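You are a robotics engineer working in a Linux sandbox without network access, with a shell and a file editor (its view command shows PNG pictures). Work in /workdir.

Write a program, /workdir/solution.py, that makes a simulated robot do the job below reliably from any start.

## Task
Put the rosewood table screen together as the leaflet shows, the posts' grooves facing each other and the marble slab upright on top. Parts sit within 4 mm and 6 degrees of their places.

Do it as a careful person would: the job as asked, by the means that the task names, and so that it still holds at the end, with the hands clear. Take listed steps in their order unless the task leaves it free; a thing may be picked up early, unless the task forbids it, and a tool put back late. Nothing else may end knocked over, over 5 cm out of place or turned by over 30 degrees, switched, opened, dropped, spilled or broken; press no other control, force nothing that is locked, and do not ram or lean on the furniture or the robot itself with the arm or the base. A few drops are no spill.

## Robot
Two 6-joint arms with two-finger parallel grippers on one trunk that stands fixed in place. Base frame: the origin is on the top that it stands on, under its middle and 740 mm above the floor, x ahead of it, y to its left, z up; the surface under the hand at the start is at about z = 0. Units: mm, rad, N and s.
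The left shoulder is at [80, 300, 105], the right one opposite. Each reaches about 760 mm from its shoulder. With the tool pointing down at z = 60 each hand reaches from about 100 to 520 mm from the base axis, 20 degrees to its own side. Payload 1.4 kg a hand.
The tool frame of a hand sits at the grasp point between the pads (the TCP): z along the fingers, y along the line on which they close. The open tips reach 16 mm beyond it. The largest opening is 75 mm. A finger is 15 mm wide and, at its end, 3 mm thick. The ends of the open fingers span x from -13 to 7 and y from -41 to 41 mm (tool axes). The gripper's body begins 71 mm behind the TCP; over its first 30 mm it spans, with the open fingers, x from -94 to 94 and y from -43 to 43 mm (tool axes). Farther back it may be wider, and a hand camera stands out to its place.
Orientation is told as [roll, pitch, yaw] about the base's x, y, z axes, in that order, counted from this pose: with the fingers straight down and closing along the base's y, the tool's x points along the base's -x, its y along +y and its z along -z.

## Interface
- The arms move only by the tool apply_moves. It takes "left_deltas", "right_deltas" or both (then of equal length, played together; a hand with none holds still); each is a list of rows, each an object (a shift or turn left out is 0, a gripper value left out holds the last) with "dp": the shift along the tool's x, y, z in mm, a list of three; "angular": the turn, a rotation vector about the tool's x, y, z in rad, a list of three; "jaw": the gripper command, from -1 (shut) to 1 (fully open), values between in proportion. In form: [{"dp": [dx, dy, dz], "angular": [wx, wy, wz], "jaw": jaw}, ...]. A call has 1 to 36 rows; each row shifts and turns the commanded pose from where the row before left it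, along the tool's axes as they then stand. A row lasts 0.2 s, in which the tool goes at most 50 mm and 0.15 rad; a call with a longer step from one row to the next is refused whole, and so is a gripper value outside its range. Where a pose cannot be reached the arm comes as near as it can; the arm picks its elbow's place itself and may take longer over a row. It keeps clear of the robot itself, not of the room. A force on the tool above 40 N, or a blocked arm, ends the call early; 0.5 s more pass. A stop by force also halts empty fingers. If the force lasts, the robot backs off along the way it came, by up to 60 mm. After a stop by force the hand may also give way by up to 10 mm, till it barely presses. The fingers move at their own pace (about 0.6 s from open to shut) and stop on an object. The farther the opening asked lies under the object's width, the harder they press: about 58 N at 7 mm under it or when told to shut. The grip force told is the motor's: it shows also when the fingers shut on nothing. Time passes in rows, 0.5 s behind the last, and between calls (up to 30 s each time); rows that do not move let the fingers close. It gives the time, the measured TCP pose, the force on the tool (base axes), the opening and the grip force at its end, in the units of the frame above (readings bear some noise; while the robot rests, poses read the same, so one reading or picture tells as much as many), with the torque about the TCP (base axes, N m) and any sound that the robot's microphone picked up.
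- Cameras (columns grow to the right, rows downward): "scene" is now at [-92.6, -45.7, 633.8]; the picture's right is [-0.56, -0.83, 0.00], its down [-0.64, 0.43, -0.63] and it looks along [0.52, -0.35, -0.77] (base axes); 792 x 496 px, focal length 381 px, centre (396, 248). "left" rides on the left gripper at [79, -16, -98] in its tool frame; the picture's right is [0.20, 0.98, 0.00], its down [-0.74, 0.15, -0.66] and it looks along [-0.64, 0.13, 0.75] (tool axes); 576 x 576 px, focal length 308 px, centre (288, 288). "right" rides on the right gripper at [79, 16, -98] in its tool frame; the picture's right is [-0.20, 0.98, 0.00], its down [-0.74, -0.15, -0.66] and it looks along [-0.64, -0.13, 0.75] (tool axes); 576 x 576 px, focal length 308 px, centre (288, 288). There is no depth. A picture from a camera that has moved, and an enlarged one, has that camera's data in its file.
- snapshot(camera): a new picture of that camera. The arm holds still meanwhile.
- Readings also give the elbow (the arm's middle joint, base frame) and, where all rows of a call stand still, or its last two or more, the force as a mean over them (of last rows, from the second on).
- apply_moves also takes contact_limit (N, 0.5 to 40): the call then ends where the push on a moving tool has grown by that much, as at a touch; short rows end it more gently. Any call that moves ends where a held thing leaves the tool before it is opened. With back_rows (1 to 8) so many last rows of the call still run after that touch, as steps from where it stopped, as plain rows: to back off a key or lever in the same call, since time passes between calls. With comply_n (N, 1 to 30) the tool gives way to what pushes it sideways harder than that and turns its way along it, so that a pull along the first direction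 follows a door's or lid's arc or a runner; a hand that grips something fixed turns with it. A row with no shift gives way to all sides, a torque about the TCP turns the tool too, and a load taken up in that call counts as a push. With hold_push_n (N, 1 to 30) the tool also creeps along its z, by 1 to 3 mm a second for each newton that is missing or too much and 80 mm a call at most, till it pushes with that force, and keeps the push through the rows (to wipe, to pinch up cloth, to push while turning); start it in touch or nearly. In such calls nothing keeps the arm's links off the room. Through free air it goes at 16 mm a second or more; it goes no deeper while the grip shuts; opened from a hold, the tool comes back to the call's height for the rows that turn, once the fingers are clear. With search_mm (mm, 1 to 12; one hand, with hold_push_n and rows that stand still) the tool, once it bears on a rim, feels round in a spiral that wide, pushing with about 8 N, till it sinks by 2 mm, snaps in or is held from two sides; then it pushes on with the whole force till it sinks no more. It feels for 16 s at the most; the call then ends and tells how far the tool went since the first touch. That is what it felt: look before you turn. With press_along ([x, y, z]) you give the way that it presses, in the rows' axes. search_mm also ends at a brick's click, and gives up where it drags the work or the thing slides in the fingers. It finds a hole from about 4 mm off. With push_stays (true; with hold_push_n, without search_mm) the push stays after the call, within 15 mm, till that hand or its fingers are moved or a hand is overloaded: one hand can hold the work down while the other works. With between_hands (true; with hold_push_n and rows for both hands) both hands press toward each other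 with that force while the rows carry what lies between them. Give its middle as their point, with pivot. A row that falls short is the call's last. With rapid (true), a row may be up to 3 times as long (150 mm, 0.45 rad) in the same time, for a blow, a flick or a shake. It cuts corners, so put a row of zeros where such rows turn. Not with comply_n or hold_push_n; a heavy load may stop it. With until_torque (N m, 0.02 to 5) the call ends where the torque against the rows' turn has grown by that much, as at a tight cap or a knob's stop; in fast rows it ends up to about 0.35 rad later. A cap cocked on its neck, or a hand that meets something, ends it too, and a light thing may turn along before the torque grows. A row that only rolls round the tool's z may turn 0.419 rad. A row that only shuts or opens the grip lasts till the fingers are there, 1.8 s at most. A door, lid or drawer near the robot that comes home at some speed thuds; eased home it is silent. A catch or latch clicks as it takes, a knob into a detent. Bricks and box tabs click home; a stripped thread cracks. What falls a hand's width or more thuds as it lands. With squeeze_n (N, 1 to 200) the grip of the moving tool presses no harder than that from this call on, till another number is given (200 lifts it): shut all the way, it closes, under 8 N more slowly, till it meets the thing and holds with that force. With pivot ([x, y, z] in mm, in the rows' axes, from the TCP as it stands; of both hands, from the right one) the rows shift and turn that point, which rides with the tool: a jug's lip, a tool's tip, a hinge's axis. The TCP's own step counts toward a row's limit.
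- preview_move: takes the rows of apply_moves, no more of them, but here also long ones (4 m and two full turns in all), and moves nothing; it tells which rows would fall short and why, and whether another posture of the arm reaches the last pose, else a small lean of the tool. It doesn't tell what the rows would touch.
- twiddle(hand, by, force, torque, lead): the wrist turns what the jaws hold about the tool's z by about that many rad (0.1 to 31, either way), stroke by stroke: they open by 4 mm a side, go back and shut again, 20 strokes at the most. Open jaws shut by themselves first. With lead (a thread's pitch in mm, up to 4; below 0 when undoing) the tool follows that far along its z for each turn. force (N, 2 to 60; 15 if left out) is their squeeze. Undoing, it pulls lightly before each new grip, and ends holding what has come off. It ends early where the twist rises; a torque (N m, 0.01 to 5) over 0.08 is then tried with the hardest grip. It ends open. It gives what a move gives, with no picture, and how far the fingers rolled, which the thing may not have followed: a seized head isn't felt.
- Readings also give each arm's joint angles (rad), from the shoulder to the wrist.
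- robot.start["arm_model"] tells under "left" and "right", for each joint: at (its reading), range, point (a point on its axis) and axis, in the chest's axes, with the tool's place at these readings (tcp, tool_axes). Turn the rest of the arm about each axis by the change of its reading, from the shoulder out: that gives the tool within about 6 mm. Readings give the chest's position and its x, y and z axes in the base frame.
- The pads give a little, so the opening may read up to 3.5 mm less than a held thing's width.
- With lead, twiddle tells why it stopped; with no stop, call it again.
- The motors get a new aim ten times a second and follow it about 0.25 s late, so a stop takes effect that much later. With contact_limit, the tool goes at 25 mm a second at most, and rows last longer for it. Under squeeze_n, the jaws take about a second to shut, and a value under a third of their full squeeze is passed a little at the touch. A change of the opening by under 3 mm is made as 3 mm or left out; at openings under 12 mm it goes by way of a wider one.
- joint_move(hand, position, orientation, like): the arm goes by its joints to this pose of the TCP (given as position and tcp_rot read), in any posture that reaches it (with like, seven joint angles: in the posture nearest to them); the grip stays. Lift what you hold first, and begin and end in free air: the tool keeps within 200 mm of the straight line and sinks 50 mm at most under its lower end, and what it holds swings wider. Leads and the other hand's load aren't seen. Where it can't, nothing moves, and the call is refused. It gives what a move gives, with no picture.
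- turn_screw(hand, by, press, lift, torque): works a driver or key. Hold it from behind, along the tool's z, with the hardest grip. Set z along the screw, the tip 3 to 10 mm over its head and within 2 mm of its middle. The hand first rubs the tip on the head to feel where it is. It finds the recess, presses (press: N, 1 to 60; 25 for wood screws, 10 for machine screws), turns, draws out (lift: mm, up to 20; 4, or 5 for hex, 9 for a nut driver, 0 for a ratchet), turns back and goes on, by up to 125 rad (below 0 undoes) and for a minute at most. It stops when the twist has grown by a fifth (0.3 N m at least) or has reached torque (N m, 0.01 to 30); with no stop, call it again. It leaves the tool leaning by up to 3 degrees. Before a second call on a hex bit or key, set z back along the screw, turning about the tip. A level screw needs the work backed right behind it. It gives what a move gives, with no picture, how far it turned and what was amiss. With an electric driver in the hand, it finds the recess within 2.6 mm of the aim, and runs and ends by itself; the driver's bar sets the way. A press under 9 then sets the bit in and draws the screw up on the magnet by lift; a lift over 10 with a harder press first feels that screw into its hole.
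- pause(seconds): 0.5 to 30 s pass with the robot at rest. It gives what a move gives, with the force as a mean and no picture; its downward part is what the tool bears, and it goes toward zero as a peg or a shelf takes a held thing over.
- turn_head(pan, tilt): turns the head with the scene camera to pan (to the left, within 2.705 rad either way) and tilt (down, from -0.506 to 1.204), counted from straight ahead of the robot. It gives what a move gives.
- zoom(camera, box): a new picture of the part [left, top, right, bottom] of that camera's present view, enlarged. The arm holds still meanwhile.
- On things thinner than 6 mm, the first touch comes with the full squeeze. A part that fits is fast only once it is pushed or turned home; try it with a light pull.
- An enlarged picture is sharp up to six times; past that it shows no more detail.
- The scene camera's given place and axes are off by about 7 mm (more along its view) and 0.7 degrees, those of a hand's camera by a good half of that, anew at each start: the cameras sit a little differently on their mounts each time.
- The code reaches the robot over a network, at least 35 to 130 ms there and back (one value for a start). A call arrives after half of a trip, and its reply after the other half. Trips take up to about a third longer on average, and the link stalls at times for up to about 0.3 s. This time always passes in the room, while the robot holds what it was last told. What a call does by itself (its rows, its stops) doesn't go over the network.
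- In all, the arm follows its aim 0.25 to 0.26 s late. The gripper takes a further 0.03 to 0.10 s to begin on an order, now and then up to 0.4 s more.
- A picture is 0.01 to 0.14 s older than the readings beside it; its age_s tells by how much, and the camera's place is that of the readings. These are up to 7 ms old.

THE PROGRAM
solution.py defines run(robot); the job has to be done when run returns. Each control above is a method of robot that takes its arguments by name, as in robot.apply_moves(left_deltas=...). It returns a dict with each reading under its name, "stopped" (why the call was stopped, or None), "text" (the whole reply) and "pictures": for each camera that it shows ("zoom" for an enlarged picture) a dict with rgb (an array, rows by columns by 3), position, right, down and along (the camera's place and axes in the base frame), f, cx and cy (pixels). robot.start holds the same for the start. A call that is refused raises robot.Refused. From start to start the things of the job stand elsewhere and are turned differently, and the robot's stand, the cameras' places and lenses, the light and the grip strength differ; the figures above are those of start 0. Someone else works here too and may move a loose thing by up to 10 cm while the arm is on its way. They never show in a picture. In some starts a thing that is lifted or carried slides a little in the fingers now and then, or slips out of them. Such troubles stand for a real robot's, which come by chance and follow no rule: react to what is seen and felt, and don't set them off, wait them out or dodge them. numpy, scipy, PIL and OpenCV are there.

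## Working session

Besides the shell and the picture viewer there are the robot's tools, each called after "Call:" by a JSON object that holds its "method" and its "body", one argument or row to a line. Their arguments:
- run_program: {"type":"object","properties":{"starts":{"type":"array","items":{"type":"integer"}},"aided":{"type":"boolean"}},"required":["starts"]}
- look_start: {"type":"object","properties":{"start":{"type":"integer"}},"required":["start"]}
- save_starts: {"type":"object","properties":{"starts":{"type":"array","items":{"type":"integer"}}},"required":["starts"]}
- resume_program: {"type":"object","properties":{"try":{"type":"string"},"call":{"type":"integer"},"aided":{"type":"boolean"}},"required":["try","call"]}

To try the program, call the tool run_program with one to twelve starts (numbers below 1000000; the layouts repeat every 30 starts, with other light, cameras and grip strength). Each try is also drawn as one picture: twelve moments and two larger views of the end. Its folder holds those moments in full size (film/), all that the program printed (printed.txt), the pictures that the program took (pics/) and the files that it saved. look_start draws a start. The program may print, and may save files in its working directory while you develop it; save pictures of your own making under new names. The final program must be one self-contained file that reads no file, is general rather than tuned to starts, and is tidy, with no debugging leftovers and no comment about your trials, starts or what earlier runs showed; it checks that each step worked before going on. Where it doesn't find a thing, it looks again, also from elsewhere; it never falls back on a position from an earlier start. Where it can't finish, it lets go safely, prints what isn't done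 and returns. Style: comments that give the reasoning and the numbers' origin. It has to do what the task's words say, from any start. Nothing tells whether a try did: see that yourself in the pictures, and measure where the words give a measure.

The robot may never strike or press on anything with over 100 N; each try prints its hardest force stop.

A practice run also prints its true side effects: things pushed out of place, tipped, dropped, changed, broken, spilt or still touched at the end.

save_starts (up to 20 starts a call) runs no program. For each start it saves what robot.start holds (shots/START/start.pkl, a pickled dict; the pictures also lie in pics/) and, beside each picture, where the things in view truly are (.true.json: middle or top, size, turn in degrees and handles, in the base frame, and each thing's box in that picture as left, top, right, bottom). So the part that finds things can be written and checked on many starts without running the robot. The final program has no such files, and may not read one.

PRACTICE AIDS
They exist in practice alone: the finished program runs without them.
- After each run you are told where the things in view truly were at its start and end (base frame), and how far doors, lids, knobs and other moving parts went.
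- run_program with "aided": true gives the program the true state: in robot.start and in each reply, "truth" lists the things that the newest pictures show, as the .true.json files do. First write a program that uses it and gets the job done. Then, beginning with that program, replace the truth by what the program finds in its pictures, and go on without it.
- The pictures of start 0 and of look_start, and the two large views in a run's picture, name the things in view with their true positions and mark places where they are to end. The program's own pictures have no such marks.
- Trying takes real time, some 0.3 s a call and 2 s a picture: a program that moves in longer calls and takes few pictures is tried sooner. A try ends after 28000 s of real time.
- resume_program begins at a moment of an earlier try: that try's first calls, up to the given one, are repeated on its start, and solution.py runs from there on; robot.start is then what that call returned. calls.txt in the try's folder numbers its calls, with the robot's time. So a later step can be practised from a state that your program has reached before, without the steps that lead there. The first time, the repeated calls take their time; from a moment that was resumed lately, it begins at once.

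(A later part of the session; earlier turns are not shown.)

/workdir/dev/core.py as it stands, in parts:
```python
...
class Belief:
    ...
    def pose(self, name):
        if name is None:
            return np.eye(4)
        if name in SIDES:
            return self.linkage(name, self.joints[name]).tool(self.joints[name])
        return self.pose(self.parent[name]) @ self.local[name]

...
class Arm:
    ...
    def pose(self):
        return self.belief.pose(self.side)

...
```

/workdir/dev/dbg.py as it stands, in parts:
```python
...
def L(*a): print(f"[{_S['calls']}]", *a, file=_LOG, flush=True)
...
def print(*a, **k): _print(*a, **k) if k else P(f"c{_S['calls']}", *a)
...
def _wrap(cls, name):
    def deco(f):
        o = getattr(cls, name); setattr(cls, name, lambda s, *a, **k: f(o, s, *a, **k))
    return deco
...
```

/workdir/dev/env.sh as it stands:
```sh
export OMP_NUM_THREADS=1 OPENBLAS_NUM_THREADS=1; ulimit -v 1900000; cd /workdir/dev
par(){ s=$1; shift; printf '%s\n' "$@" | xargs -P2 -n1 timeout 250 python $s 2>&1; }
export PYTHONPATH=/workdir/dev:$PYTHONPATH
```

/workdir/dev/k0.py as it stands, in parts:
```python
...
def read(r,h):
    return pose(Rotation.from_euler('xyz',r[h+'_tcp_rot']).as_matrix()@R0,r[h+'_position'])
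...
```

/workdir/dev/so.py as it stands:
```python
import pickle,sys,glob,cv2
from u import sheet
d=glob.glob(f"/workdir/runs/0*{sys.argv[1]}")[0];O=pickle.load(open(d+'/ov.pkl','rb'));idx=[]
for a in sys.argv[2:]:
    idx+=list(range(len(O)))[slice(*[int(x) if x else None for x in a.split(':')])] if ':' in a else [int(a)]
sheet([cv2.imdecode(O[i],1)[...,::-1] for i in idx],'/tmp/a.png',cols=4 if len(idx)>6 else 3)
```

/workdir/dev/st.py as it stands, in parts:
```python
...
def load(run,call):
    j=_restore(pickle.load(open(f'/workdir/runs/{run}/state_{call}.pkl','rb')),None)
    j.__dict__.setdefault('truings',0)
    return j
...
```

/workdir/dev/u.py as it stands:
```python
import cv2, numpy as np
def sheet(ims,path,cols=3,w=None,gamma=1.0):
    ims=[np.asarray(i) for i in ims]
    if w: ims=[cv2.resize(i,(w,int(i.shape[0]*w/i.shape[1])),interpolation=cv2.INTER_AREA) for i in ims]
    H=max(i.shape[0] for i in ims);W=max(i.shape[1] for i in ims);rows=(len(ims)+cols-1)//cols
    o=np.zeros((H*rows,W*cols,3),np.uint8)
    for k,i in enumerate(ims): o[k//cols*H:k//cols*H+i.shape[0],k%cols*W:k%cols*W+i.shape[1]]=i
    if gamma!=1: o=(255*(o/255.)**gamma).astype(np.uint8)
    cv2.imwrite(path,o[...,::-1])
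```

Call:
{"method": "run_program", "body": {
  "starts": [118,106,97,123,130]
}}

```text
start 118: the program ran to its end; ended at 919 s after 586 calls; force stops 0; side effects: none; picture: runs/040_start118/film.png
truly, at the start (base frame, mm): screen stand middle [367.0, -204.0, 14.0], turned -67.0 degrees; grooved post middle [141.0, -373.0, 9.0], turned 85.0 degrees; grooved post middle [226.0, -451.0, 9.0], turned 68.0 degrees; carved bracket middle [170.0, 69.0, 46.0], turned -164.0 degrees; carved bracket middle [181.0, 31.0, 46.0], turned -164.0 degrees; carved bracket middle [192.0, -8.0, 46.0], turned -164.0 degrees; carved bracket middle [203.0, -46.0, 46.0], turned -164.0 degrees; carved panel middle [233.0, 25.0, 25.0], turned -74.0 degrees; cross rail middle [355.0, -430.0, 8.0], turned 94.0 degrees; marble slab middle [277.0, 37.0, 89.0], turned -74.0 degrees; small block middle [378.0, 275.0, 11.0], turned 10.0 degrees; large cap block middle [413.0, 360.0, 18.0], turned -82.0 degrees; small block middle [388.0, 210.0, 11.0], turned -76.0 degrees; small block middle [306.0, 307.0, 11.0], turned -87.0 degrees; small block middle [306.0, 239.0, 11.0], turned -99.0 degrees; small block middle [306.0, 375.0, 11.0], turned -6.0 degrees
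truly, at the end (base frame, mm): screen stand middle [357.0, -161.0, 14.0], turned -1.0 degrees; grooved post middle [279.0, -159.0, 82.0], turned -1.0 degrees; grooved post middle [435.0, -161.0, 82.0], turned 179.0 degrees; carved bracket middle [280.0, -130.0, 53.0], turned 89.0 degrees; carved bracket middle [436.0, -133.0, 53.0], turned 90.0 degrees; carved bracket middle [279.0, -189.0, 53.0], turned -91.0 degrees; carved panel middle [357.0, -161.0, 47.0], turned 179.0 degrees; cross rail middle [357.0, -160.0, 74.0], turned 179.0 degrees; marble slab middle [356.0, -160.0, 164.0], turned 179.0 degrees; small block middle [306.0, 375.0, 11.0], turned -6.0 degrees; small block middle [238.0, 375.0, 11.0], turned -83.0 degrees; small block middle [306.0, 307.0, 11.0], turned -87.0 degrees; small block middle [238.0, 307.0, 11.0], turned 5.0 degrees; column plinth middle [328.0, 500.0, 69.0], turned -90.0 degrees; large cap block middle [413.0, 360.0, 18.0], turned -82.0 degrees; small block middle [306.0, 239.0, 11.0], turned -99.0 degrees
c586 The screen is put together.
sdr> sdr> p1r p1r* p2r> p2r p2r b1r b2r b3l b3l* b4r> b4r plr rlr sbr
end calls 586 pics 160 real 867s sim 918s

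start 106: the program ran to its end; ended at 848 s after 572 calls; force stops 0; side effects: none; picture: runs/040_start106/film.png
truly, at the start (base frame, mm): screen stand middle [229.0, -207.0, 14.0], turned -101.0 degrees; grooved post middle [178.0, -415.0, 9.0], turned 63.0 degrees; grooved post middle [284.0, -418.0, 9.0], turned 114.0 degrees; carved bracket middle [262.0, 73.0, 46.0], turned -147.0 degrees; carved bracket middle [283.0, 39.0, 46.0], turned -147.0 degrees; carved bracket middle [305.0, 5.0, 46.0], turned -147.0 degrees; carved bracket middle [326.0, -28.0, 46.0], turned -147.0 degrees; carved panel middle [334.0, 48.0, 25.0], turned -57.0 degrees; cross rail middle [391.0, -548.0, 8.0], turned -119.0 degrees; marble slab middle [373.0, 73.0, 89.0], turned -57.0 degrees; small block middle [378.0, 275.0, 11.0], turned 10.0 degrees; large cap block middle [413.0, 360.0, 18.0], turned -82.0 degrees; small block middle [388.0, 210.0, 11.0], turned -76.0 degrees; small block middle [306.0, 307.0, 11.0], turned -87.0 degrees; small block middle [306.0, 239.0, 11.0], turned -99.0 degrees; small block middle [306.0, 375.0, 11.0], turned -6.0 degrees
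truly, at the end (base frame, mm): screen stand middle [318.0, -183.0, 14.0], turned 163.0 degrees; grooved post middle [241.0, -159.0, 82.0], turned -17.0 degrees; grooved post middle [395.0, -207.0, 82.0], turned 163.0 degrees; carved bracket middle [252.0, -132.0, 53.0], turned 72.0 degrees; carved bracket middle [235.0, -188.0, 53.0], turned -107.0 degrees; carved bracket middle [384.0, -234.0, 53.0], turned -107.0 degrees; carved bracket middle [401.0, -178.0, 53.0], turned 74.0 degrees; cross rail middle [316.0, -182.0, 74.0], turned -17.0 degrees; marble slab middle [316.0, -184.0, 164.0], turned -18.0 degrees; small block middle [306.0, 375.0, 11.0], turned -6.0 degrees; small block middle [238.0, 375.0, 11.0], turned -83.0 degrees; small block middle [306.0, 307.0, 11.0], turned -87.0 degrees; small block middle [238.0, 307.0, 11.0], turned 5.0 degrees; column plinth middle [328.0, 500.0, 69.0], turned -90.0 degrees; large cap block middle [413.0, 360.0, 18.0], turned -82.0 degrees; small block middle [306.0, 239.0, 11.0], turned -99.0 degrees
c572 The screen is put together.
sdr> sdr> p1r p2r> p2r* p2r b2r b3r* b4l b4l* b1r> b1r plr rlr sbl* sbr sbr
end calls 572 pics 162 real 820s sim 846s

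start 97: the program ran to its end; ended at 1050 s after 709 calls; force stops 0; side effects: none; picture: runs/040_start97/film.png
truly, at the start (base frame, mm): screen stand middle [276.0, -239.0, 14.0], turned 75.0 degrees; grooved post middle [172.0, -434.0, 9.0], turned 95.0 degrees; grooved post middle [274.0, -437.0, 9.0], turned 78.0 degrees; carved bracket middle [146.0, 56.0, 46.0], turned -163.0 degrees; carved bracket middle [157.0, 17.0, 46.0], turned -163.0 degrees; carved bracket middle [169.0, -21.0, 46.0], turned -163.0 degrees; carved bracket middle [180.0, -59.0, 46.0], turned -163.0 degrees; carved panel middle [209.0, 12.0, 25.0], turned -73.0 degrees; cross rail middle [376.0, -465.0, 8.0], turned 63.0 degrees; marble slab middle [253.0, 25.0, 89.0], turned -73.0 degrees; small block middle [378.0, 275.0, 11.0], turned 10.0 degrees; large cap block middle [413.0, 360.0, 18.0], turned -82.0 degrees; small block middle [388.0, 210.0, 11.0], turned -76.0 degrees; small block middle [306.0, 307.0, 11.0], turned -87.0 degrees; small block middle [306.0, 239.0, 11.0], turned -99.0 degrees; small block middle [306.0, 375.0, 11.0], turned -6.0 degrees
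truly, at the end (base frame, mm): screen stand middle [360.0, -240.0, 14.0], turned -15.0 degrees; grooved post middle [281.0, -220.0, 82.0], turned -15.0 degrees; grooved post middle [440.0, -262.0, 82.0], turned 164.0 degrees; carved bracket middle [292.0, -192.0, 53.0], turned 75.0 degrees; carved bracket middle [443.0, -232.0, 53.0], turned 75.0 degrees; carved bracket middle [277.0, -248.0, 53.0], turned -105.0 degrees; carved bracket middle [428.0, -288.0, 53.0], turned -105.0 degrees; carved panel middle [358.0, -239.0, 54.0], turned 166.0 degrees; cross rail middle [360.0, -242.0, 81.0], turned -14.0 degrees; marble slab middle [359.0, -241.0, 171.0], turned 164.0 degrees; small block middle [306.0, 375.0, 11.0], turned -6.0 degrees; small block middle [238.0, 375.0, 11.0], turned -83.0 degrees; small block middle [306.0, 307.0, 11.0], turned -87.0 degrees; small block middle [238.0, 307.0, 11.0], turned 5.0 degrees; column plinth middle [328.0, 500.0, 69.0], turned -90.0 degrees; large cap block middle [413.0, 360.0, 18.0], turned -82.0 degrees
c370 Trouble: the bracket3 is not where it was.
c396 Trouble: the grip on the bracket4 is 0 mm wide.
c469 Trouble: the bracket3 is not where it was.
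c709 The screen is put together.
sdr> sdr> p2r p1r> p1r p1r b1r b2r> b2r b3l> b3l> b4r> b4r> b4r b3r> b3l> b3r> b3r plr**** rlr**** sbr
end calls 709 pics 207 real 1024s sim 1049s

start 123: the program ran to its end; ended at 859 s after 530 calls; force stops 0; side effects: none; picture: runs/040_start123/film.png
truly, at the start (base frame, mm): screen stand middle [277.0, 34.0, 14.0], turned -122.0 degrees; grooved post middle [159.0, -185.0, 9.0], turned 122.0 degrees; grooved post middle [256.0, -196.0, 9.0], turned 91.0 degrees; carved bracket middle [266.0, 318.0, 46.0], turned -171.0 degrees; carved bracket middle [272.0, 278.0, 46.0], turned -171.0 degrees; carved bracket middle [279.0, 239.0, 46.0], turned -171.0 degrees; carved bracket middle [285.0, 200.0, 46.0], turned -171.0 degrees; carved panel middle [323.0, 266.0, 25.0], turned -81.0 degrees; cross rail middle [348.0, -186.0, 8.0], turned 62.0 degrees; marble slab middle [368.0, 274.0, 89.0], turned -81.0 degrees; slotted holder middle [319.0, 266.0, 11.0], turned -81.0 degrees; small block middle [338.0, 460.0, 11.0], turned -76.0 degrees; small block middle [188.0, 489.0, 11.0], turned -102.0 degrees; leaflet middle [545.0, 31.0, 133.0], turned -82.0 degrees; small block middle [256.0, 557.0, 11.0], turned -87.0 degrees; large cap block middle [363.0, 610.0, 18.0], turned -82.0 degrees
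truly, at the end (base frame, mm): screen stand middle [317.0, -10.0, 14.0], turned -179.0 degrees; grooved post middle [235.0, -11.0, 82.0], turned 2.0 degrees; grooved post middle [399.0, -8.0, 82.0], turned -179.0 degrees; carved bracket middle [240.0, -41.0, 53.0], turned -88.0 degrees; carved bracket middle [396.0, -36.0, 53.0], turned -89.0 degrees; carved bracket middle [394.0, 22.0, 53.0], turned 91.0 degrees; carved bracket middle [239.0, 18.0, 53.0], turned 91.0 degrees; carved panel middle [317.0, -9.0, 47.0], turned 1.0 degrees; marble slab middle [317.0, -10.0, 165.0], turned -179.0 degrees; small block middle [256.0, 489.0, 11.0], turned -99.0 degrees; small block middle [188.0, 489.0, 11.0], turned -102.0 degrees; small block middle [338.0, 460.0, 11.0], turned -76.0 degrees; small block middle [256.0, 557.0, 11.0], turned -87.0 degrees; small block middle [328.0, 525.0, 11.0], turned 10.0 degrees; small block middle [188.0, 557.0, 11.0], turned 5.0 degrees; slotted holder middle [320.0, 267.0, 11.0], turned -81.0 degrees
c530 The screen is put together.
sdr> sdr> p2r p1r p1r b1l b1l b2l b3l> b3r b4l> b4r* pll rlr sbr
end calls 530 pics 142 real 834s sim 857s

start 130: the program ran to its end; ended at 1246 s after 749 calls; force stops 0; side effects: none; picture: runs/040_start130/film.png
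truly, at the start (base frame, mm): screen stand middle [274.0, -70.0, 14.0], turned -143.0 degrees; grooved post middle [154.0, -277.0, 9.0], turned 82.0 degrees; grooved post middle [254.0, -309.0, 9.0], turned 113.0 degrees; carved bracket middle [245.0, 257.0, 46.0], turned 152.0 degrees; carved bracket middle [226.0, 222.0, 46.0], turned 152.0 degrees; carved bracket middle [207.0, 187.0, 46.0], turned 152.0 degrees; carved bracket middle [188.0, 152.0, 46.0], turned 152.0 degrees; carved panel middle [259.0, 182.0, 25.0], turned -118.0 degrees; cross rail middle [15.0, -136.0, 8.0], turned 9.0 degrees; marble slab middle [300.0, 160.0, 89.0], turned -118.0 degrees; small block middle [338.0, 360.0, 11.0], turned -76.0 degrees; small block middle [328.0, 425.0, 11.0], turned 10.0 degrees; small block middle [256.0, 389.0, 11.0], turned -99.0 degrees; slotted holder middle [256.0, 184.0, 11.0], turned -118.0 degrees; leaflet middle [543.0, -117.0, 133.0], turned -84.0 degrees; large cap block middle [363.0, 510.0, 18.0], turned -82.0 degrees
truly, at the end (base frame, mm): screen stand middle [241.0, -40.0, 14.0], turned 76.0 degrees; grooved post middle [222.0, -116.0, 82.0], turned 76.0 degrees; grooved post middle [260.0, 36.0, 82.0], turned -104.0 degrees; carved bracket middle [232.0, 43.0, 53.0], turned 166.0 degrees; carved bracket middle [194.0, -109.0, 53.0], turned 166.0 degrees; carved panel middle [241.0, -40.0, 47.0], turned -104.0 degrees; cross rail middle [241.0, -40.0, 74.0], turned -104.0 degrees; marble slab middle [241.0, -41.0, 164.0], turned -104.0 degrees; small block middle [256.0, 389.0, 11.0], turned -99.0 degrees; small block middle [338.0, 360.0, 11.0], turned -76.0 degrees; small block middle [328.0, 425.0, 11.0], turned 10.0 degrees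; small block middle [188.0, 389.0, 11.0], turned -102.0 degrees; small block middle [256.0, 457.0, 11.0], turned -87.0 degrees; small block middle [188.0, 457.0, 11.0], turned 5.0 degrees; large cap block middle [363.0, 510.0, 18.0], turned -82.0 degrees; small block middle [256.0, 525.0, 11.0], turned -6.0 degrees
c56 Trouble: the stand is not where it was.
c436 Trouble: the grip on the bracket3 is 0 mm wide.
c749 The screen is put together.
sdr> sdr> sdl> sdl> p1r> p1r** p2r> p2r p2r b1l> b1r* b2l> b2r* b3r> b3l> b3r b4l> b4l********* plr rlr sdr> sbr
end calls 749 pics 193 real 1184s sim 1244s
```

```bash
cd /workdir/dev; cat lg; grep -n "plan(\|tops\|offsets\|## rub" ../runs/040_start123/log.txt | tail -32; echo; grep -n "plan(\|tops\|offsets\|## rub" ../runs/040_start97/log.txt | tail -32
```

```text
#!/bin/bash
# lg RUN_START FROM TO [extra grep -v]
f=$(ls -d /workdir/runs/0*$1/log.txt | head -1)
grep -v -E "swing|\]   at |ways|learn miss${4:+|$4}" $f | awk -F'[][]' -v a=$2 -v b=$3 '$2+0>=a && $2+0<=b' | cut -c1-160 | sed -E 's/ +/ /g; s/\[ /[/g'
43:[29] ## c29 74s plan(48s) stand:r -> ([320.0, 0.0], 0) tilt 0 drop 0
83:[48] ## c48 152s plan(43s) stand:r -> ([320.0, 0.0], 0) tilt 0 drop 0
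123:[72] ## c72 222s plan(36s) post2:r -> post1 tilt 55 drop 0
176:[103] ## c103 272s plan(0s) post1:r -> post2 tilt 55 drop 0
230:[135] ## c135 318s plan(0s) post1:r -> post2 tilt 48 drop 0
289:[171] ## c171 368s plan(1s) bracket1:l -> bracket2 tilt 55 drop 0
324:[194] ## c194 394s plan(1s) bracket1:l -> bracket2 tilt 55 drop 0
380:[225] ## c225 437s plan(1s) bracket2:l -> bracket1 tilt 55 drop 0
442:[260] ## c260 482s plan(1s) bracket3:l -> ([310.0, 110.0], 15) tilt 24 drop 0
488:[290] ## c290 511s plan(1s) bracket3:r -> bracket3 tilt 55 drop 0
540:[324] ## c324 551s plan(1s) bracket4:l -> ([310.0, 110.0], 15) tilt 24 drop 0
587:[355] ## c355 582s plan(0s) bracket4:r -> bracket4 tilt 55 drop 0
626:[387] ## rub 1.6 [ -1.4  -7.4 -13.6] -> [ 3.5  8.6 -4.1]
645:[392] ## c392 638s plan(0s) panel:l -> panel tilt 30 drop 16
676:[413]    tops [-73.8  -0.1] [73.7  0.1]
692:[419]    tops [-73.9  -0.1] [73.6  0.2]
702:[423]    tops [-73.9  -0.1] [73.6  0.2]
730:[438] ## c438 709s plan(0s) rail:r -> rail tilt 30 drop 0
759:[459]    tops [-74.5   0. ] [73.6 -0.3]
773:[464]    tops [-74.4   0.1] [73.6 -0.5]
777:[465]    tops [-74.4   0.1] [73.6 -0.5]
803:[478] ## c478 762s plan(0s) slab:r -> slab tilt 70 drop 0
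831:[501]    tops [-78.5  -0.1] [78.6  0.8]
844:[508]    tops [-78.5  -0.1] [78.6  0.8]
854:[512]    tops [-78.5  -0.1] [78.6  0.8]
869:[525] ## offsets slab[-0.2 -0.6  0. ] post1[-2.   0.1 -1.6] post2[ 2.   0.4 -0. ]
872:[527] ## offsets slab[-0.2 -0.6  0. ] post1[-2.   0.1 -1.6] post2[ 2.   0.4 -0. ]
879:[530] ## offsets slab[-0.6 -1.9 -0.2] post1[-0.2  0.3 -0. ] post2[0.1 0.1 0. ]

509:[313] ## c313 511s plan(1s) bracket3:l -> ([370.0, 50.0], -45) tilt 24 drop 0
548:[338] ## c338 539s plan(1s) bracket3:l -> ([370.0, 50.0], -45) tilt 24 drop 0
617:[386] ## c386 590s plan(1s) bracket4:r -> ([100.0, -100.0], -60) tilt 51 drop 0
652:[405] ## c405 609s plan(1s) bracket4:r -> ([400.0, -70.0], 105) tilt 12 drop 0
701:[434] ## c434 647s plan(0s) bracket4:r -> bracket2 tilt 0 drop 0
750:[463] ## c463 684s plan(1s) bracket3:r -> ([400.0, -70.0], 105) tilt 24 drop 0
778:[479] ## c479 701s plan(1s) bracket3:l -> ([376.0, 73.0], -15) tilt 20 drop 0
823:[506] ## c506 728s plan(1s) bracket3:r -> ([280.0, -400.0], 105) tilt 44 drop 0
869:[538] ## c538 763s plan(0s) bracket3:r -> bracket1 tilt 0 drop 0
917:[568] ## c568 801s plan(0s) panel:r -> panel tilt 22 drop 8
947:[588]    tops [-74.3   0.3] [73.7 -0.8]
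956:[591]    tops [-74.2   0.2] [73.7 -0.9]
960:[592]    tops [-74.2   0.2] [73.7 -0.9]
973:[604] ## rub 1.0 [ 1.8  0.7 -9.4] -> [ 3.2 -1.1 -7.7]
976:[606] ## rub 1.0 [ 1.9 -5.9 -7.7] -> [ 2.9 -3.  -7. ]
980:[609] ## rub 1.0 [ 4.5  4.3 -5.7] -> [ 3.8  0.2 -5.9]
983:[611] ## rub 1.0 [ 1.2 -9.5 -5.9] -> [ 2.7 -4.3 -5.4]
1002:[616] ## c616 889s plan(0s) rail:r -> rail tilt 22 drop 0
1030:[636]    tops [-81.   -1.2] [70.3 -0.1]
1039:[639]    tops [-81.   -1.1] [70.3 -0.1]
1043:[640]    tops [-81.   -1.1] [70.3 -0.1]
1054:[650] ## rub 1.0 [ -2.5   1.5 -10.8] -> [ -0.9   0.3 -11. ]
1057:[652] ## rub 1.0 [ -2.2  -4.5 -11. ] -> [ -0.6  -0.7 -10.3]
1060:[654] ## rub 1.0 [  1.3   6.6 -10.3] -> [ 0.9  3.1 -9.6]
1063:[656] ## rub 1.0 [-1.7 -6.5 -9.6] -> [-1.6 -2.7 -9.1]
1083:[661] ## c661 962s plan(0s) slab:r -> slab tilt 50 drop 0
1109:[683]    tops [-80.6  -1.9] [74.  -0.1]
1119:[688]    tops [-80.6  -1.9] [74.  -0.1]
1127:[691]    tops [-80.6  -1.9] [74.  -0.1]
1142:[704] ## offsets slab[ 0.5 -2.1  0.8] post1[-2.9 -0.7 -2.9] post2[-0.  -0.1 -0. ]
1145:[706] ## offsets slab[ 0.5 -2.1  0.8] post1[-2.9 -0.7 -2.9] post2[-0.  -0.1 -0. ]
1152:[709] ## offsets slab[-0.2 -1.2  0.7] post1[-2.8 -0.9 -2.9] post2[0.2 0.3 0. ]
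```

View /workdir/runs/040_start123/film.png

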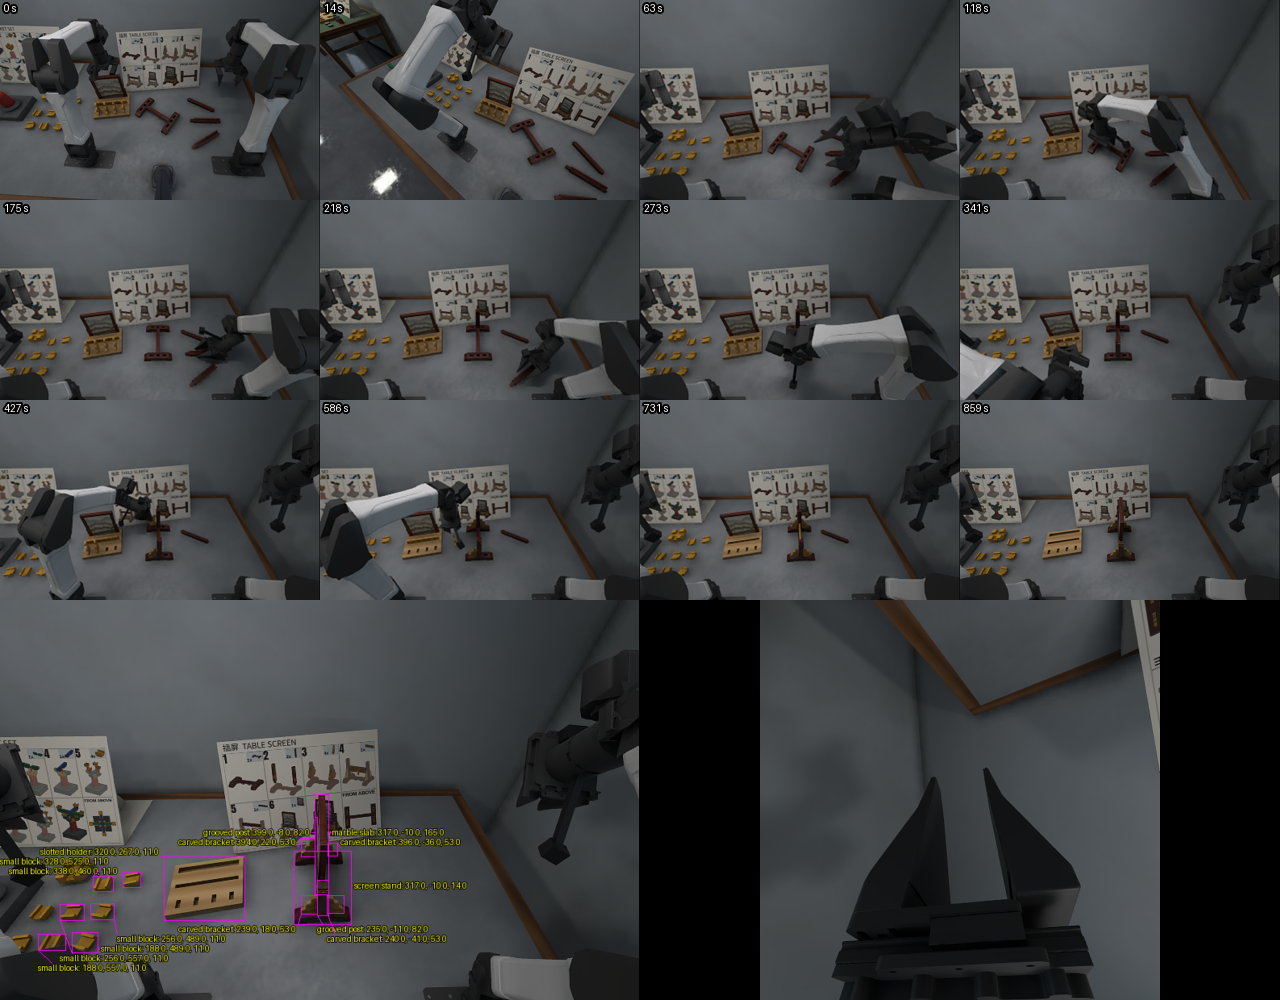

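```bash
cd /workdir/dev; ./lg 40_start123 459 512; ls ../runs/040_start123/ ../runs/040_start123/film | head -60 | tr '\n' ' '
```

```text
[459] fit 197 c459 r post1 True 0.82/0.84/0.84 sh0.41 f 415 [-0. -0. -0.3 -0. 0. -0.1]
[459] fit 198 c459 r post2 True 0.60/0.71/0.71 sh0.17 f 415 [0. 0.3 -0.1 -0. -0. 0.1]
[459] fit 199 c459 r rail True 0.72/0.72/0.72 sh0.78 f 415 [-0. -0. -0.1 -0.1 0. -0. ]
[459] fit 200 c459 r stand True 0.49/0.49 sh0.27 f 415 [0.1 0.2 -0.1 -0. -0. 0.2]
[459] tops [-74.5 0. ] [73.6 -0.3]
[460] line to [307.1 -9.5 184.2] miss [1.4 0.3 -1.6] F [2.1 3.1 2.4] w 17.0
[461] line to [307.1 -9.5 184.2] miss [-1.3 -1.5 1.3] F [1.8 2.6 1.3] w 17.0
[462] line to [307.1 -9.5 184.2] miss [-0.6 0.6 1.6] F [1.3 2.9 1.4] w 17.0
[462] settled [-0.6 0.6 1.6] rot [-0.3 0. 0.1] F [1.3 2.9 1.4]
[463] fit 201 c463 s rail True 0.47/0.53/0.54 sh0.13 f 1134 [0.1 -0.4 0. -0. -0. 0. ]
[463] fit 202 c463 s stand True 0.46/0.46 sh0.34 f 1134 [0.1 -0.9 0. -0. 0. -0.2]
[464] fit 203 c464 r post1 True 0.81/0.82/0.82 sh0.37 f 393 [0.4 0.5 -0.2 0. -0. -0.1]
[464] fit 204 c464 r post2 True 0.73/0.74/0.74 sh0.18 f 393 [-0. 0.1 -0. -0. -0. -0. ]
[464] fit 205 c464 r rail True-MOVED 0.50/0.63/0.68 sh0.79 f 393 [-1.5 -0.2 -0. -0.1 0.8 0.5]
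[464] fit 206 c464 r stand True 0.46/0.46 sh0.26 f 393 [-0.1 0.2 0.1 -0.1 -0. 0.1]
[464] tops [-74.4 0.1] [73.6 -0.5]
[465] line to [306.4 -10.1 184. ] miss [-0. -0.5 0.2] F [0. -0.1 -0.3] w 17.0
[465] settled [0. -0.4 -0. ] rot [-0. -0.2 0.1] F [0. -0.1 -0.3]
[465] tops [-74.4 0.1] [73.6 -0.5]
[466] line to [306.4 -10.1 171. ] miss [-0.6 1.6 0.4] F [1.7 3.9 2. ] w 17.0
[467] line to [302. -10.2 162.1] miss [-1.2 0.8 -0.7] F [2.8 3.7 1.5] w 17.0
[468] line to [305.4 -10.1 154.3] miss [0.3 0.4 2.2] F [-1.2 -1.2 -1.8] w 17.0
[469] line to [305.7 -10. 140.1] miss [-0.2 1.2 0.2] F [1. 2.5 1. ] w 17.0
[470] line to [305.7 -10. 125.9] miss [0.1 1.1 -0.2] F [1.6 3.1 1.9] w 17.0
[471] line to [305.7 -10. 111.7] miss [0.8 0.2 0.4] F [0.5 1.8 1.2] w 17.0
[472] line to [305.7 -10. 97.5] miss [0.5 0. -1.2] F [-0.4 -0.2 2. ] w 17.0
[473] line to [305.7 -10. 83.2] miss [0.1 0.4 -2.6] F [-0.6 1.9 3.8] w 17.0
[474] line to [305.6 -10.4 85.8] miss [-0.7 1. -0.7] F [1.1 2.5 0.1] w 17.0
[475] jaw 34 -> 34.0
[476] line to [305.6 -10.4 105.8] miss [-0.2 1.4 0.7] F [0.2 0.9 -2. ] w 34.0
[477] line to [305.6 -10.4 125.8] miss [-1. 0.9 0.6] F [-0.4 0.1 -2.4] w 34.0
[478] fit 207 c478 r stand True 0.36/0.38 sh0.26 f 359 [0.9 -0.8 0. -0.1 -0. -0. ]
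[478] ## c478 762s plan(0s) slab:r -> slab tilt 70 drop 0
[479] jaw 30 -> 29.9
[483] fit 208 c483 r holder True 0.82/0.93 sh0.08 f 308 [0.5 -0. -0.3 -0. -0. 0. ]
[483] fit 209 c483 r slab True 0.87/0.89/0.92 sh0.22 f 308 [0.2 -0.1 -0. 0. 0.1 0.1]
[484] line to [373.1 250.9 175.4] miss [-0.5 0.9 -1.1] F [4. 3.7 1.7] w 29.9
[485] fit 210 c485 r holder True 0.87/0.90 sh0.12 f 308 [0.1 0.2 -0.1 -0. -0. 0.1]
[485] fit 211 c485 r slab True 0.88/0.90/0.89 sh0.30 f 308 [0.2 -0.1 0. -0. 0. 0. ]
[486] line to [373.2 251.1 165.4] miss [0.1 -0.6 1.4] F [4.1 4.7 -0.2] w 29.9
[486] settled [0.1 -0.6 1.4] rot [0.2 -0.1 -0.1] F [4.1 4.7 -0.2]
[487] line to [373.2 251.1 153.4] miss [0.4 0.4 -3.5] F [5.9 7.1 1.4] w 29.9
[488] line to [373.2 251.1 153.4] miss [1.1 1. 3.1] F [0.1 -0.2 -1.3] w 29.9
[489] jaw 0.0 -> 13.6
[490] line to [372.2 249.8 176.6] miss [0.6 -1.2 4.1] F [-4. -4.4 -4.6] w 13.6
[491] line to [372.2 249.8 192.6] miss [-1.5 -1.6 2.9] F [-4.7 -5.3 -6. ] w 13.6
[492] fit 212 c492 r slab True 0.84/0.85/0.89 sh0.32 f 377 [0.2 -0.8 0.1 -0.3 0.1 -0.1]
[493] fit 213 c493 s post1 True-MOVED 0.39/0.55/0.55 sh0.86 f 1192 [-0.1 0.2 -1.2 0.1 -2. 0. ]
[493] fit 214 c493 s post2 True 0.40/0.44/0.49 sh0.45 f 1192 [-0.3 0.3 0. 0.5 -2.1 0.5]
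[493] fit 215 c493 s stand True 0.42/0.43 sh0.60 f 1192 [-0.5 0.2 0.1 -0. 0. 0. ]
[497] fit 216 c497 r slab True 0.81/0.83/0.87 sh0.32 f 380 [0.2 -0.2 0. -0.1 0. -0. ]
[498] fit 217 c498 s stand True 0.42/0.42 sh0.27 f 1178 [-0. 0.1 0. -0. 0. -0.1]
[499] line to [294. -10.1 311.5] miss [-0.6 -1.2 -1.5] F [0.3 3.2 0.9] w 13.6
[500] fit 218 c500 r slab True 0.80/0.82/0.88 sh0.32 f 380 [0.1 -0.1 0. -0. 0. -0. ]
[501] fit 219 c501 s stand True 0.45/0.45 sh0.27 f 1178 [-0. -0.3 0. -0. 0. -0.1]
[501] tops [-78.5 -0.1] [78.6 0.8]
[502] line to [287.5 -10.3 308.2] miss [-0.2 -1.7 -1.2] F [-0.3 4. 0.7] w 13.6
[503] line to [287.5 -10.3 308.2] miss [0.8 1.8 -1. ] F [-0.7 2.1 -1.4] w 13.6
[504] line to [287.5 -10.3 308.2] miss [-0.8 0.2 0.3] F [-1.1 4.2 0.8] w 13.6
[505] line to [287.5 -10.3 308.2] miss [0.1 -0.6 1.1] F [0.3 2.7 -0.9] w 13.6
[505] settled [-0.3 -0.5 1.2] rot [-0. 0.2 0.1] F [0.3 2.7 -0.9]
[506] fit 220 c506 s stand True 0.50/0.51 sh0.19 f 783 [0. -0.1 0. 0. 0. 0. ]
[507] fit 221 c507 r slab True 0.83/0.86/0.90 sh0.32 f 308 [0.1 -0.1 0. -0. 0. 0. ]
[508] fit 222 c508 s stand True 0.40/0.40 sh0.19 f 1178 [-0.1 -0.5 -0. 0. -0. -0. ]
[508] tops [-78.5 -0.1] [78.6 0.8]
[509] line to [287.4 -10.9 308.2] miss [-1.1 0.8 0. ] F [-0.6 2.5 -2.1] w 13.6
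[510] line to [287.4 -10.9 308.2] miss [-1.1 1.6 -0.7] F [-0.8 4. 0.5] w 13.6
[511] line to [287.4 -10.9 308.2] miss [1.8 -1.5 0.1] F [-0.1 1.7 -1.6] w 13.6
[512] line to [287.4 -10.9 308.2] miss [1.8 -1.7 -0.8] F [-0.2 1.9 -0.7] w 13.6
[512] settled [2.1 -0.9 -0.9] rot [0.5 -0.1 0.3] F [-0.2 1.9 -0.7]
[512] tops [-78.5 -0.1] [78.6 0.8]
../runs/040_start123/: calls.txt film film.png log.txt obs.pkl ov.pkl pics printed.txt solution.py state_103.pkl state_135.pkl state_171.pkl state_194.pkl state_225.pkl state_260.pkl state_29.pkl state_290.pkl state_324.pkl state_355.pkl state_392.pkl state_438.pkl state_478.pkl state_48.pkl state_72.pkl  ../runs/040_start123/film: 00_0s.png 01_14s.png 02_63s.png 03_118s.png 04_175s.png 05_218s.png 06_273s.png 07_341s.png 08_427s.png 09_586s.png 10_731s.png 11_859s.png 
```

```bash
cd /workdir/dev; . ./env.sh; ./lg 40_start123 513 531; ls ../runs/040_start123/pics | tail -24 | tr '\n' ' '; python so.py 40_start123 207 213 214 215 223:231
```

```text
[513] line to [287.4 -11. 295.2] miss [0.5 -1.2 0.2] F [0.6 3.3 -1. ] w 13.6
[514] line to [283. -11.1 286.2] miss [-1. 0.2 -1.4] F [0.6 2.6 -1. ] w 13.6
[515] line to [294. -10.8 279.5] miss [-0.2 -0.7 1.5] F [-1.3 -1.2 -4.4] w 13.6
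[516] line to [293.9 -11. 265.7] miss [-0.8 0. -1.5] F [0.2 2.7 -0.3] w 13.6
[517] line to [293.9 -11. 251.9] miss [-0.6 0.1 -2.3] F [-1.1 2.5 -1.5] w 13.6
[518] line to [293.9 -11. 238.1] miss [-0.2 -0.7 -4.4] F [-1. 2. -0.4] w 13.6
[519] line to [293.9 -11. 224.4] miss [0.4 -0.3 -6.5] F [0. 2. 0.5] w 13.6
[520] line to [293.5 -10.8 230.9] miss [1.2 0.3 0.2] F [1.5 0. -2.2] w 13.6
[521] jaw 30 -> 29.7
[522] line to [293.5 -10.8 250.9] miss [1.5 0.2 3.9] F [0.1 -2.8 -3.2] w 29.7
[523] line to [293.5 -10.8 286.9] miss [0. 0.8 4.1] F [-0.5 -4.1 -4.1] w 29.7
[524] fit 223 c524 r stand None 0.40/0.56 sh0.02 f 308 [-1.1 -1.8 -0.3 -0.2 0.1 0. ]
[524] fit 224 c524 r slab True 0.50/0.53/0.53 sh0.20 f 308 [-0.2 -0.8 0. 0.3 -0. 0.1]
[525] fit 225 c525 s stand True 0.43/0.44 sh0.17 f 980 [0.1 0.2 0. 0. -0. -0.1]
[525] ## offsets slab[-0.2 -0.6 0. ] post1[-2. 0.1 -1.6] post2[2. 0.4 -0. ]
[527] ## take stock
[527] ## offsets slab[-0.2 -0.6 0. ] post1[-2. 0.1 -1.6] post2[2. 0.4 -0. ]
[528] fit 226 c528 s slab True 0.55/0.55/0.55 sh0.62 f 947 [-1.2 0.1 -0.2 1. 0.5 -0.9]
[528] fit 227 c528 s post1 True 0.43/0.46/0.47 sh0.81 f 947 [-0. 0. -0. -0.3 -0.2 -0.1]
[528] fit 228 c528 s post2 True 0.47/0.50/0.49 sh0.20 f 947 [-0. 0.1 0. 0.2 -0.1 0.6]
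[528] fit 229 c528 s stand True 0.42/0.43 sh0.52 f 947 [-0. 0.5 0. 0. 0. 0. ]
[529] fit 230 c529 s holder True 0.81/0.82 sh1.00 f 1762 [0.5 0.6 0. 0. 0. -0.1]
[530] fit 231 c530 s stand True 0.41/0.42 sh0.52 f 990 [-0. 0.1 0. -0. 0. 0.1]
[530] ## offsets slab[-0.6 -1.9 -0.2] post1[-0.2 0.3 -0. ] post2[0.1 0.1 0. ]
[530] ## c530 The screen is put together.
[530] ## sdr> sdr> p2r p1r p1r b1l b1l b2l b3l> b3r b4l> b4r* pll rlr sbr
[530] ## end calls 530 pics 142 real 834s sim 857s
539_zoom.json 539_zoom.png 540_zoom.json 540_zoom.png 542_zoom.json 542_zoom.png 543_zoom.json 543_zoom.png 548_zoom.json 548_zoom.png 549_right.json 549_right.png 550_zoom.json 550_zoom.png 566_right.json 566_right.png 567_zoom.json 567_zoom.png 571_zoom.json 571_zoom.png 572_zoom.json 572_zoom.png 573_zoom.json 573_zoom.png 
```

View /tmp/a.png

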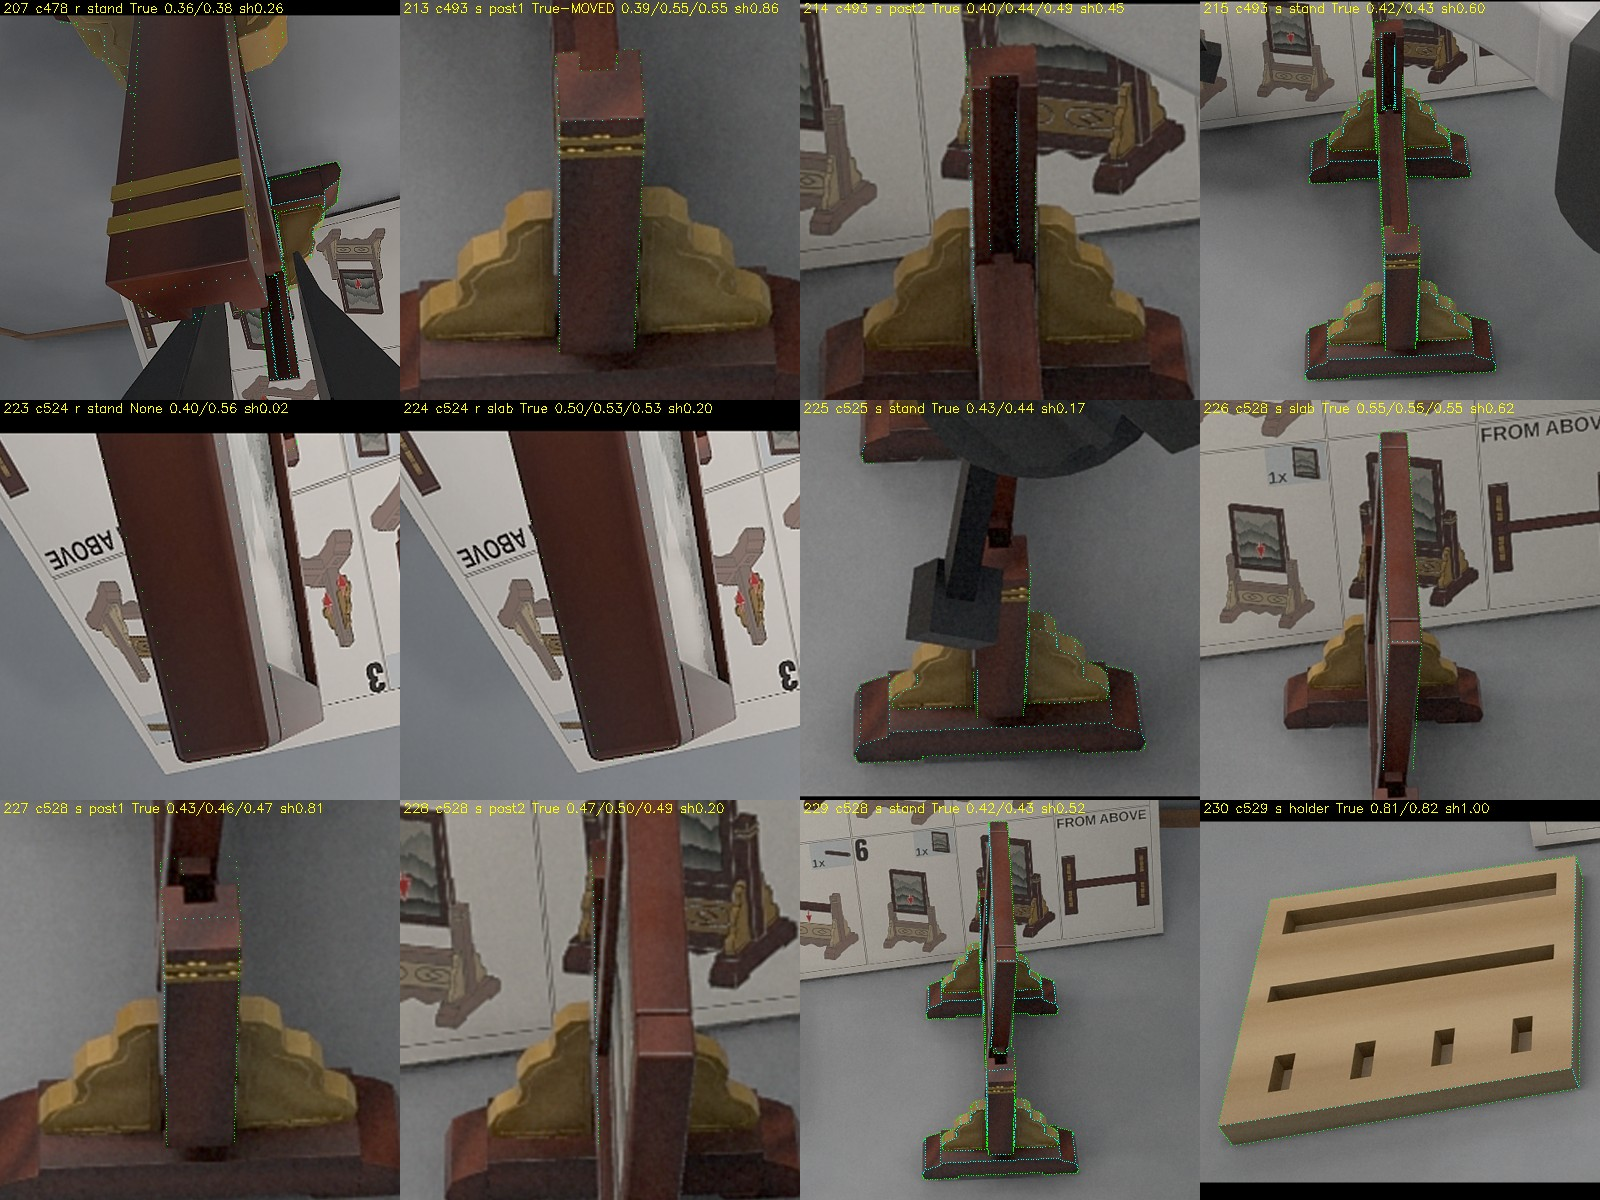

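```bash
cd /workdir/dev; . ./env.sh; cat build.py; cat > x3.py <<'EOF'

def _tr(arm, tag):
    got = {}
    for cam in ('scene', arm.side):
        r = arm.robot.r.snapshot(camera=cam); t = r['truth']
        items = t if isinstance(t, list) else [x for v in t.values() for x in (v if isinstance(v, list) else [v])]
        for it in items:
            if any(k in it['name'] for k in ('post', 'rail', 'stand', 'slab', 'panel')):
                m = np.array(it.get('middle')); got[it['name'][-5:] + str(int(m[0] / 60))] = m
    L('   TRUTH', tag, *[f'{k}{v}' for k, v in sorted(got.items())])
@_wrap(Arm, 'line')
def _(o, s, goals, *a, **k):
    r = o(s, goals, *a, **k)
    if np.linalg.norm(s.pose()[:2, 3] - s.belief.pose('stand')[:2, 3]) < 60: _tr(s, 'line')
    return r
@_wrap(Arm, 'set_opening')
def _(o, s, w):
    r = o(s, w); _tr(s, 'jaw'); return r
EOF
cat dbg.py x3.py > dbgx.py; python build.py dbgx.py maxsteps=2 ../runs/040_start123/state_438.pkl; sed -n '436,441p' ../runs/040_start123/calls.txt | cut -c1-150; python -c "
import json;print(json.load(open('/workdir/shots/3/pics/000_scene.true.json')))" | cut -c1-600
```

```text
import glob,sys,base64,zlib
src=''.join(open(f).read() for f in sorted(glob.glob('/workdir/src/[a-z]_*.py'))).rstrip()+'\n'
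open('/workdir/dev/core.py','w').write(src)
if len(sys.argv)>1:
    extra=''
    for f in sys.argv[1:]:
        if f.endswith('.py'): extra+='\n'+open('/workdir/dev/'+f).read()
        elif f.endswith('.pkl'): extra+='\nSTATE=%r\n'%base64.b64encode(zlib.compress(open(f,'rb').read())).decode()
        elif '=' in f: extra+='\nOPT.update(%s)\n'%f
    open('/workdir/solution.py','w').write(src+extra)
436 723.5 s apply_moves
437 725.0 s apply_moves
438 725.2 s zoom
439 730.9 s apply_moves
440 731.7 s joint_move
441 732.8 s apply_moves
{'time_s': 0.0, 'things': [{'name': 'screen stand', 'centre': [277.0, 34.0, 14.0], 'size': [184.0, 128.0, 28.0], 'yaw': -122.0, 'tilt': 0, 'foot_top_z': [0.0, 28.0], 'box': [333, 241, 428, 319]}, {'name': 'grooved post', 'centre': [159.0, -185.0, 9.0], 'size': [18.0, 20.0, 143.0], 'yaw': 122.0, 'tilt': 90, 'foot_top_z': [0.0, 18.0], 'box': [453, 304, 511, 346]}, {'name': 'grooved post', 'centre': [256.0, -196.0, 9.0], 'size': [18.0, 20.0, 143.0], 'yaw': 91.0, 'tilt': 90, 'foot_top_z': [0.0, 18.0], 'box': [449, 279, 513, 292]}, {'name': 'carved bracket', 'centre': [266.0, 318.0, 46.0], 'size': 
```

```bash
cd /workdir/dev; . ./env.sh; python - <<'EOF'
s=open('x3.py').read()
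a=s.index("        items ="); b=s.index("    L('   TRUTH'")
s=s[:a]+"""        items = t['things'] if isinstance(t, dict) else t
        for it in items:
            if any(k in it['name'] for k in ('post', 'rail', 'stand', 'slab', 'panel')):
                m = np.array(it['centre']); got[it['name'][-5:] + str(int(m[0] / 60))] = f"{m.astype(int).tolist()}t{it.get('tilt')}y{it['yaw']:.0f}"
"""+s[b:]
open('x3.py','w').write(s)
EOF
cat dbg.py x3.py > dbgx.py; python build.py dbgx.py maxsteps=2 ../runs/040_start123/state_438.pkl
```

```text
(no output)
```

Call:
{"method": "resume_program", "body": {
  "try": "040_start123",
  "call": 438,
  "aided": true
}}

```text
start 123: the program ran to its end; ended at 868 s after 164 calls; force stops 0; side effects: none; picture: runs/041_start123/film.png
truly, at the start (base frame, mm): screen stand middle [277.0, 34.0, 14.0], turned -122.0 degrees; grooved post middle [159.0, -185.0, 9.0], turned 122.0 degrees; grooved post middle [256.0, -196.0, 9.0], turned 91.0 degrees; carved bracket middle [266.0, 318.0, 46.0], turned -171.0 degrees; carved bracket middle [272.0, 278.0, 46.0], turned -171.0 degrees; carved bracket middle [279.0, 239.0, 46.0], turned -171.0 degrees; carved bracket middle [285.0, 200.0, 46.0], turned -171.0 degrees; carved panel middle [323.0, 266.0, 25.0], turned -81.0 degrees; cross rail middle [348.0, -186.0, 8.0], turned 62.0 degrees; marble slab middle [368.0, 274.0, 89.0], turned -81.0 degrees; slotted holder middle [319.0, 266.0, 11.0], turned -81.0 degrees; small block middle [338.0, 460.0, 11.0], turned -76.0 degrees; small block middle [188.0, 489.0, 11.0], turned -102.0 degrees; leaflet middle [545.0, 31.0, 133.0], turned -82.0 degrees; small block middle [256.0, 557.0, 11.0], turned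 -87.0 degrees; large cap block middle [363.0, 610.0, 18.0], turned -82.0 degrees
truly, at the end (base frame, mm): screen stand middle [317.0, -10.0, 14.0], turned -179.0 degrees; grooved post middle [239.0, -11.0, 82.0], turned 1.0 degrees; grooved post middle [395.0, -8.0, 82.0], turned -179.0 degrees; carved bracket middle [240.0, -41.0, 53.0], turned -88.0 degrees; carved bracket middle [396.0, -36.0, 53.0], turned -89.0 degrees; carved bracket middle [394.0, 22.0, 53.0], turned 91.0 degrees; carved bracket middle [239.0, 18.0, 53.0], turned 91.0 degrees; carved panel middle [317.0, -9.0, 47.0], turned 1.0 degrees; cross rail middle [317.0, -9.0, 74.0], turned 1.0 degrees; marble slab middle [318.0, -9.0, 164.0], turned -179.0 degrees; small block middle [256.0, 489.0, 11.0], turned -99.0 degrees; small block middle [188.0, 489.0, 11.0], turned -102.0 degrees; small block middle [338.0, 460.0, 11.0], turned -76.0 degrees; small block middle [256.0, 557.0, 11.0], turned -87.0 degrees; small block middle [328.0, 525.0, 11.0], turned 10.0 degrees; small block middle [188.0, 557.0, 11.0], turned 5.0 degrees
c528 The screen is put together.
rlr sbr
end calls 528 pics 24 real 578s sim 866s
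```

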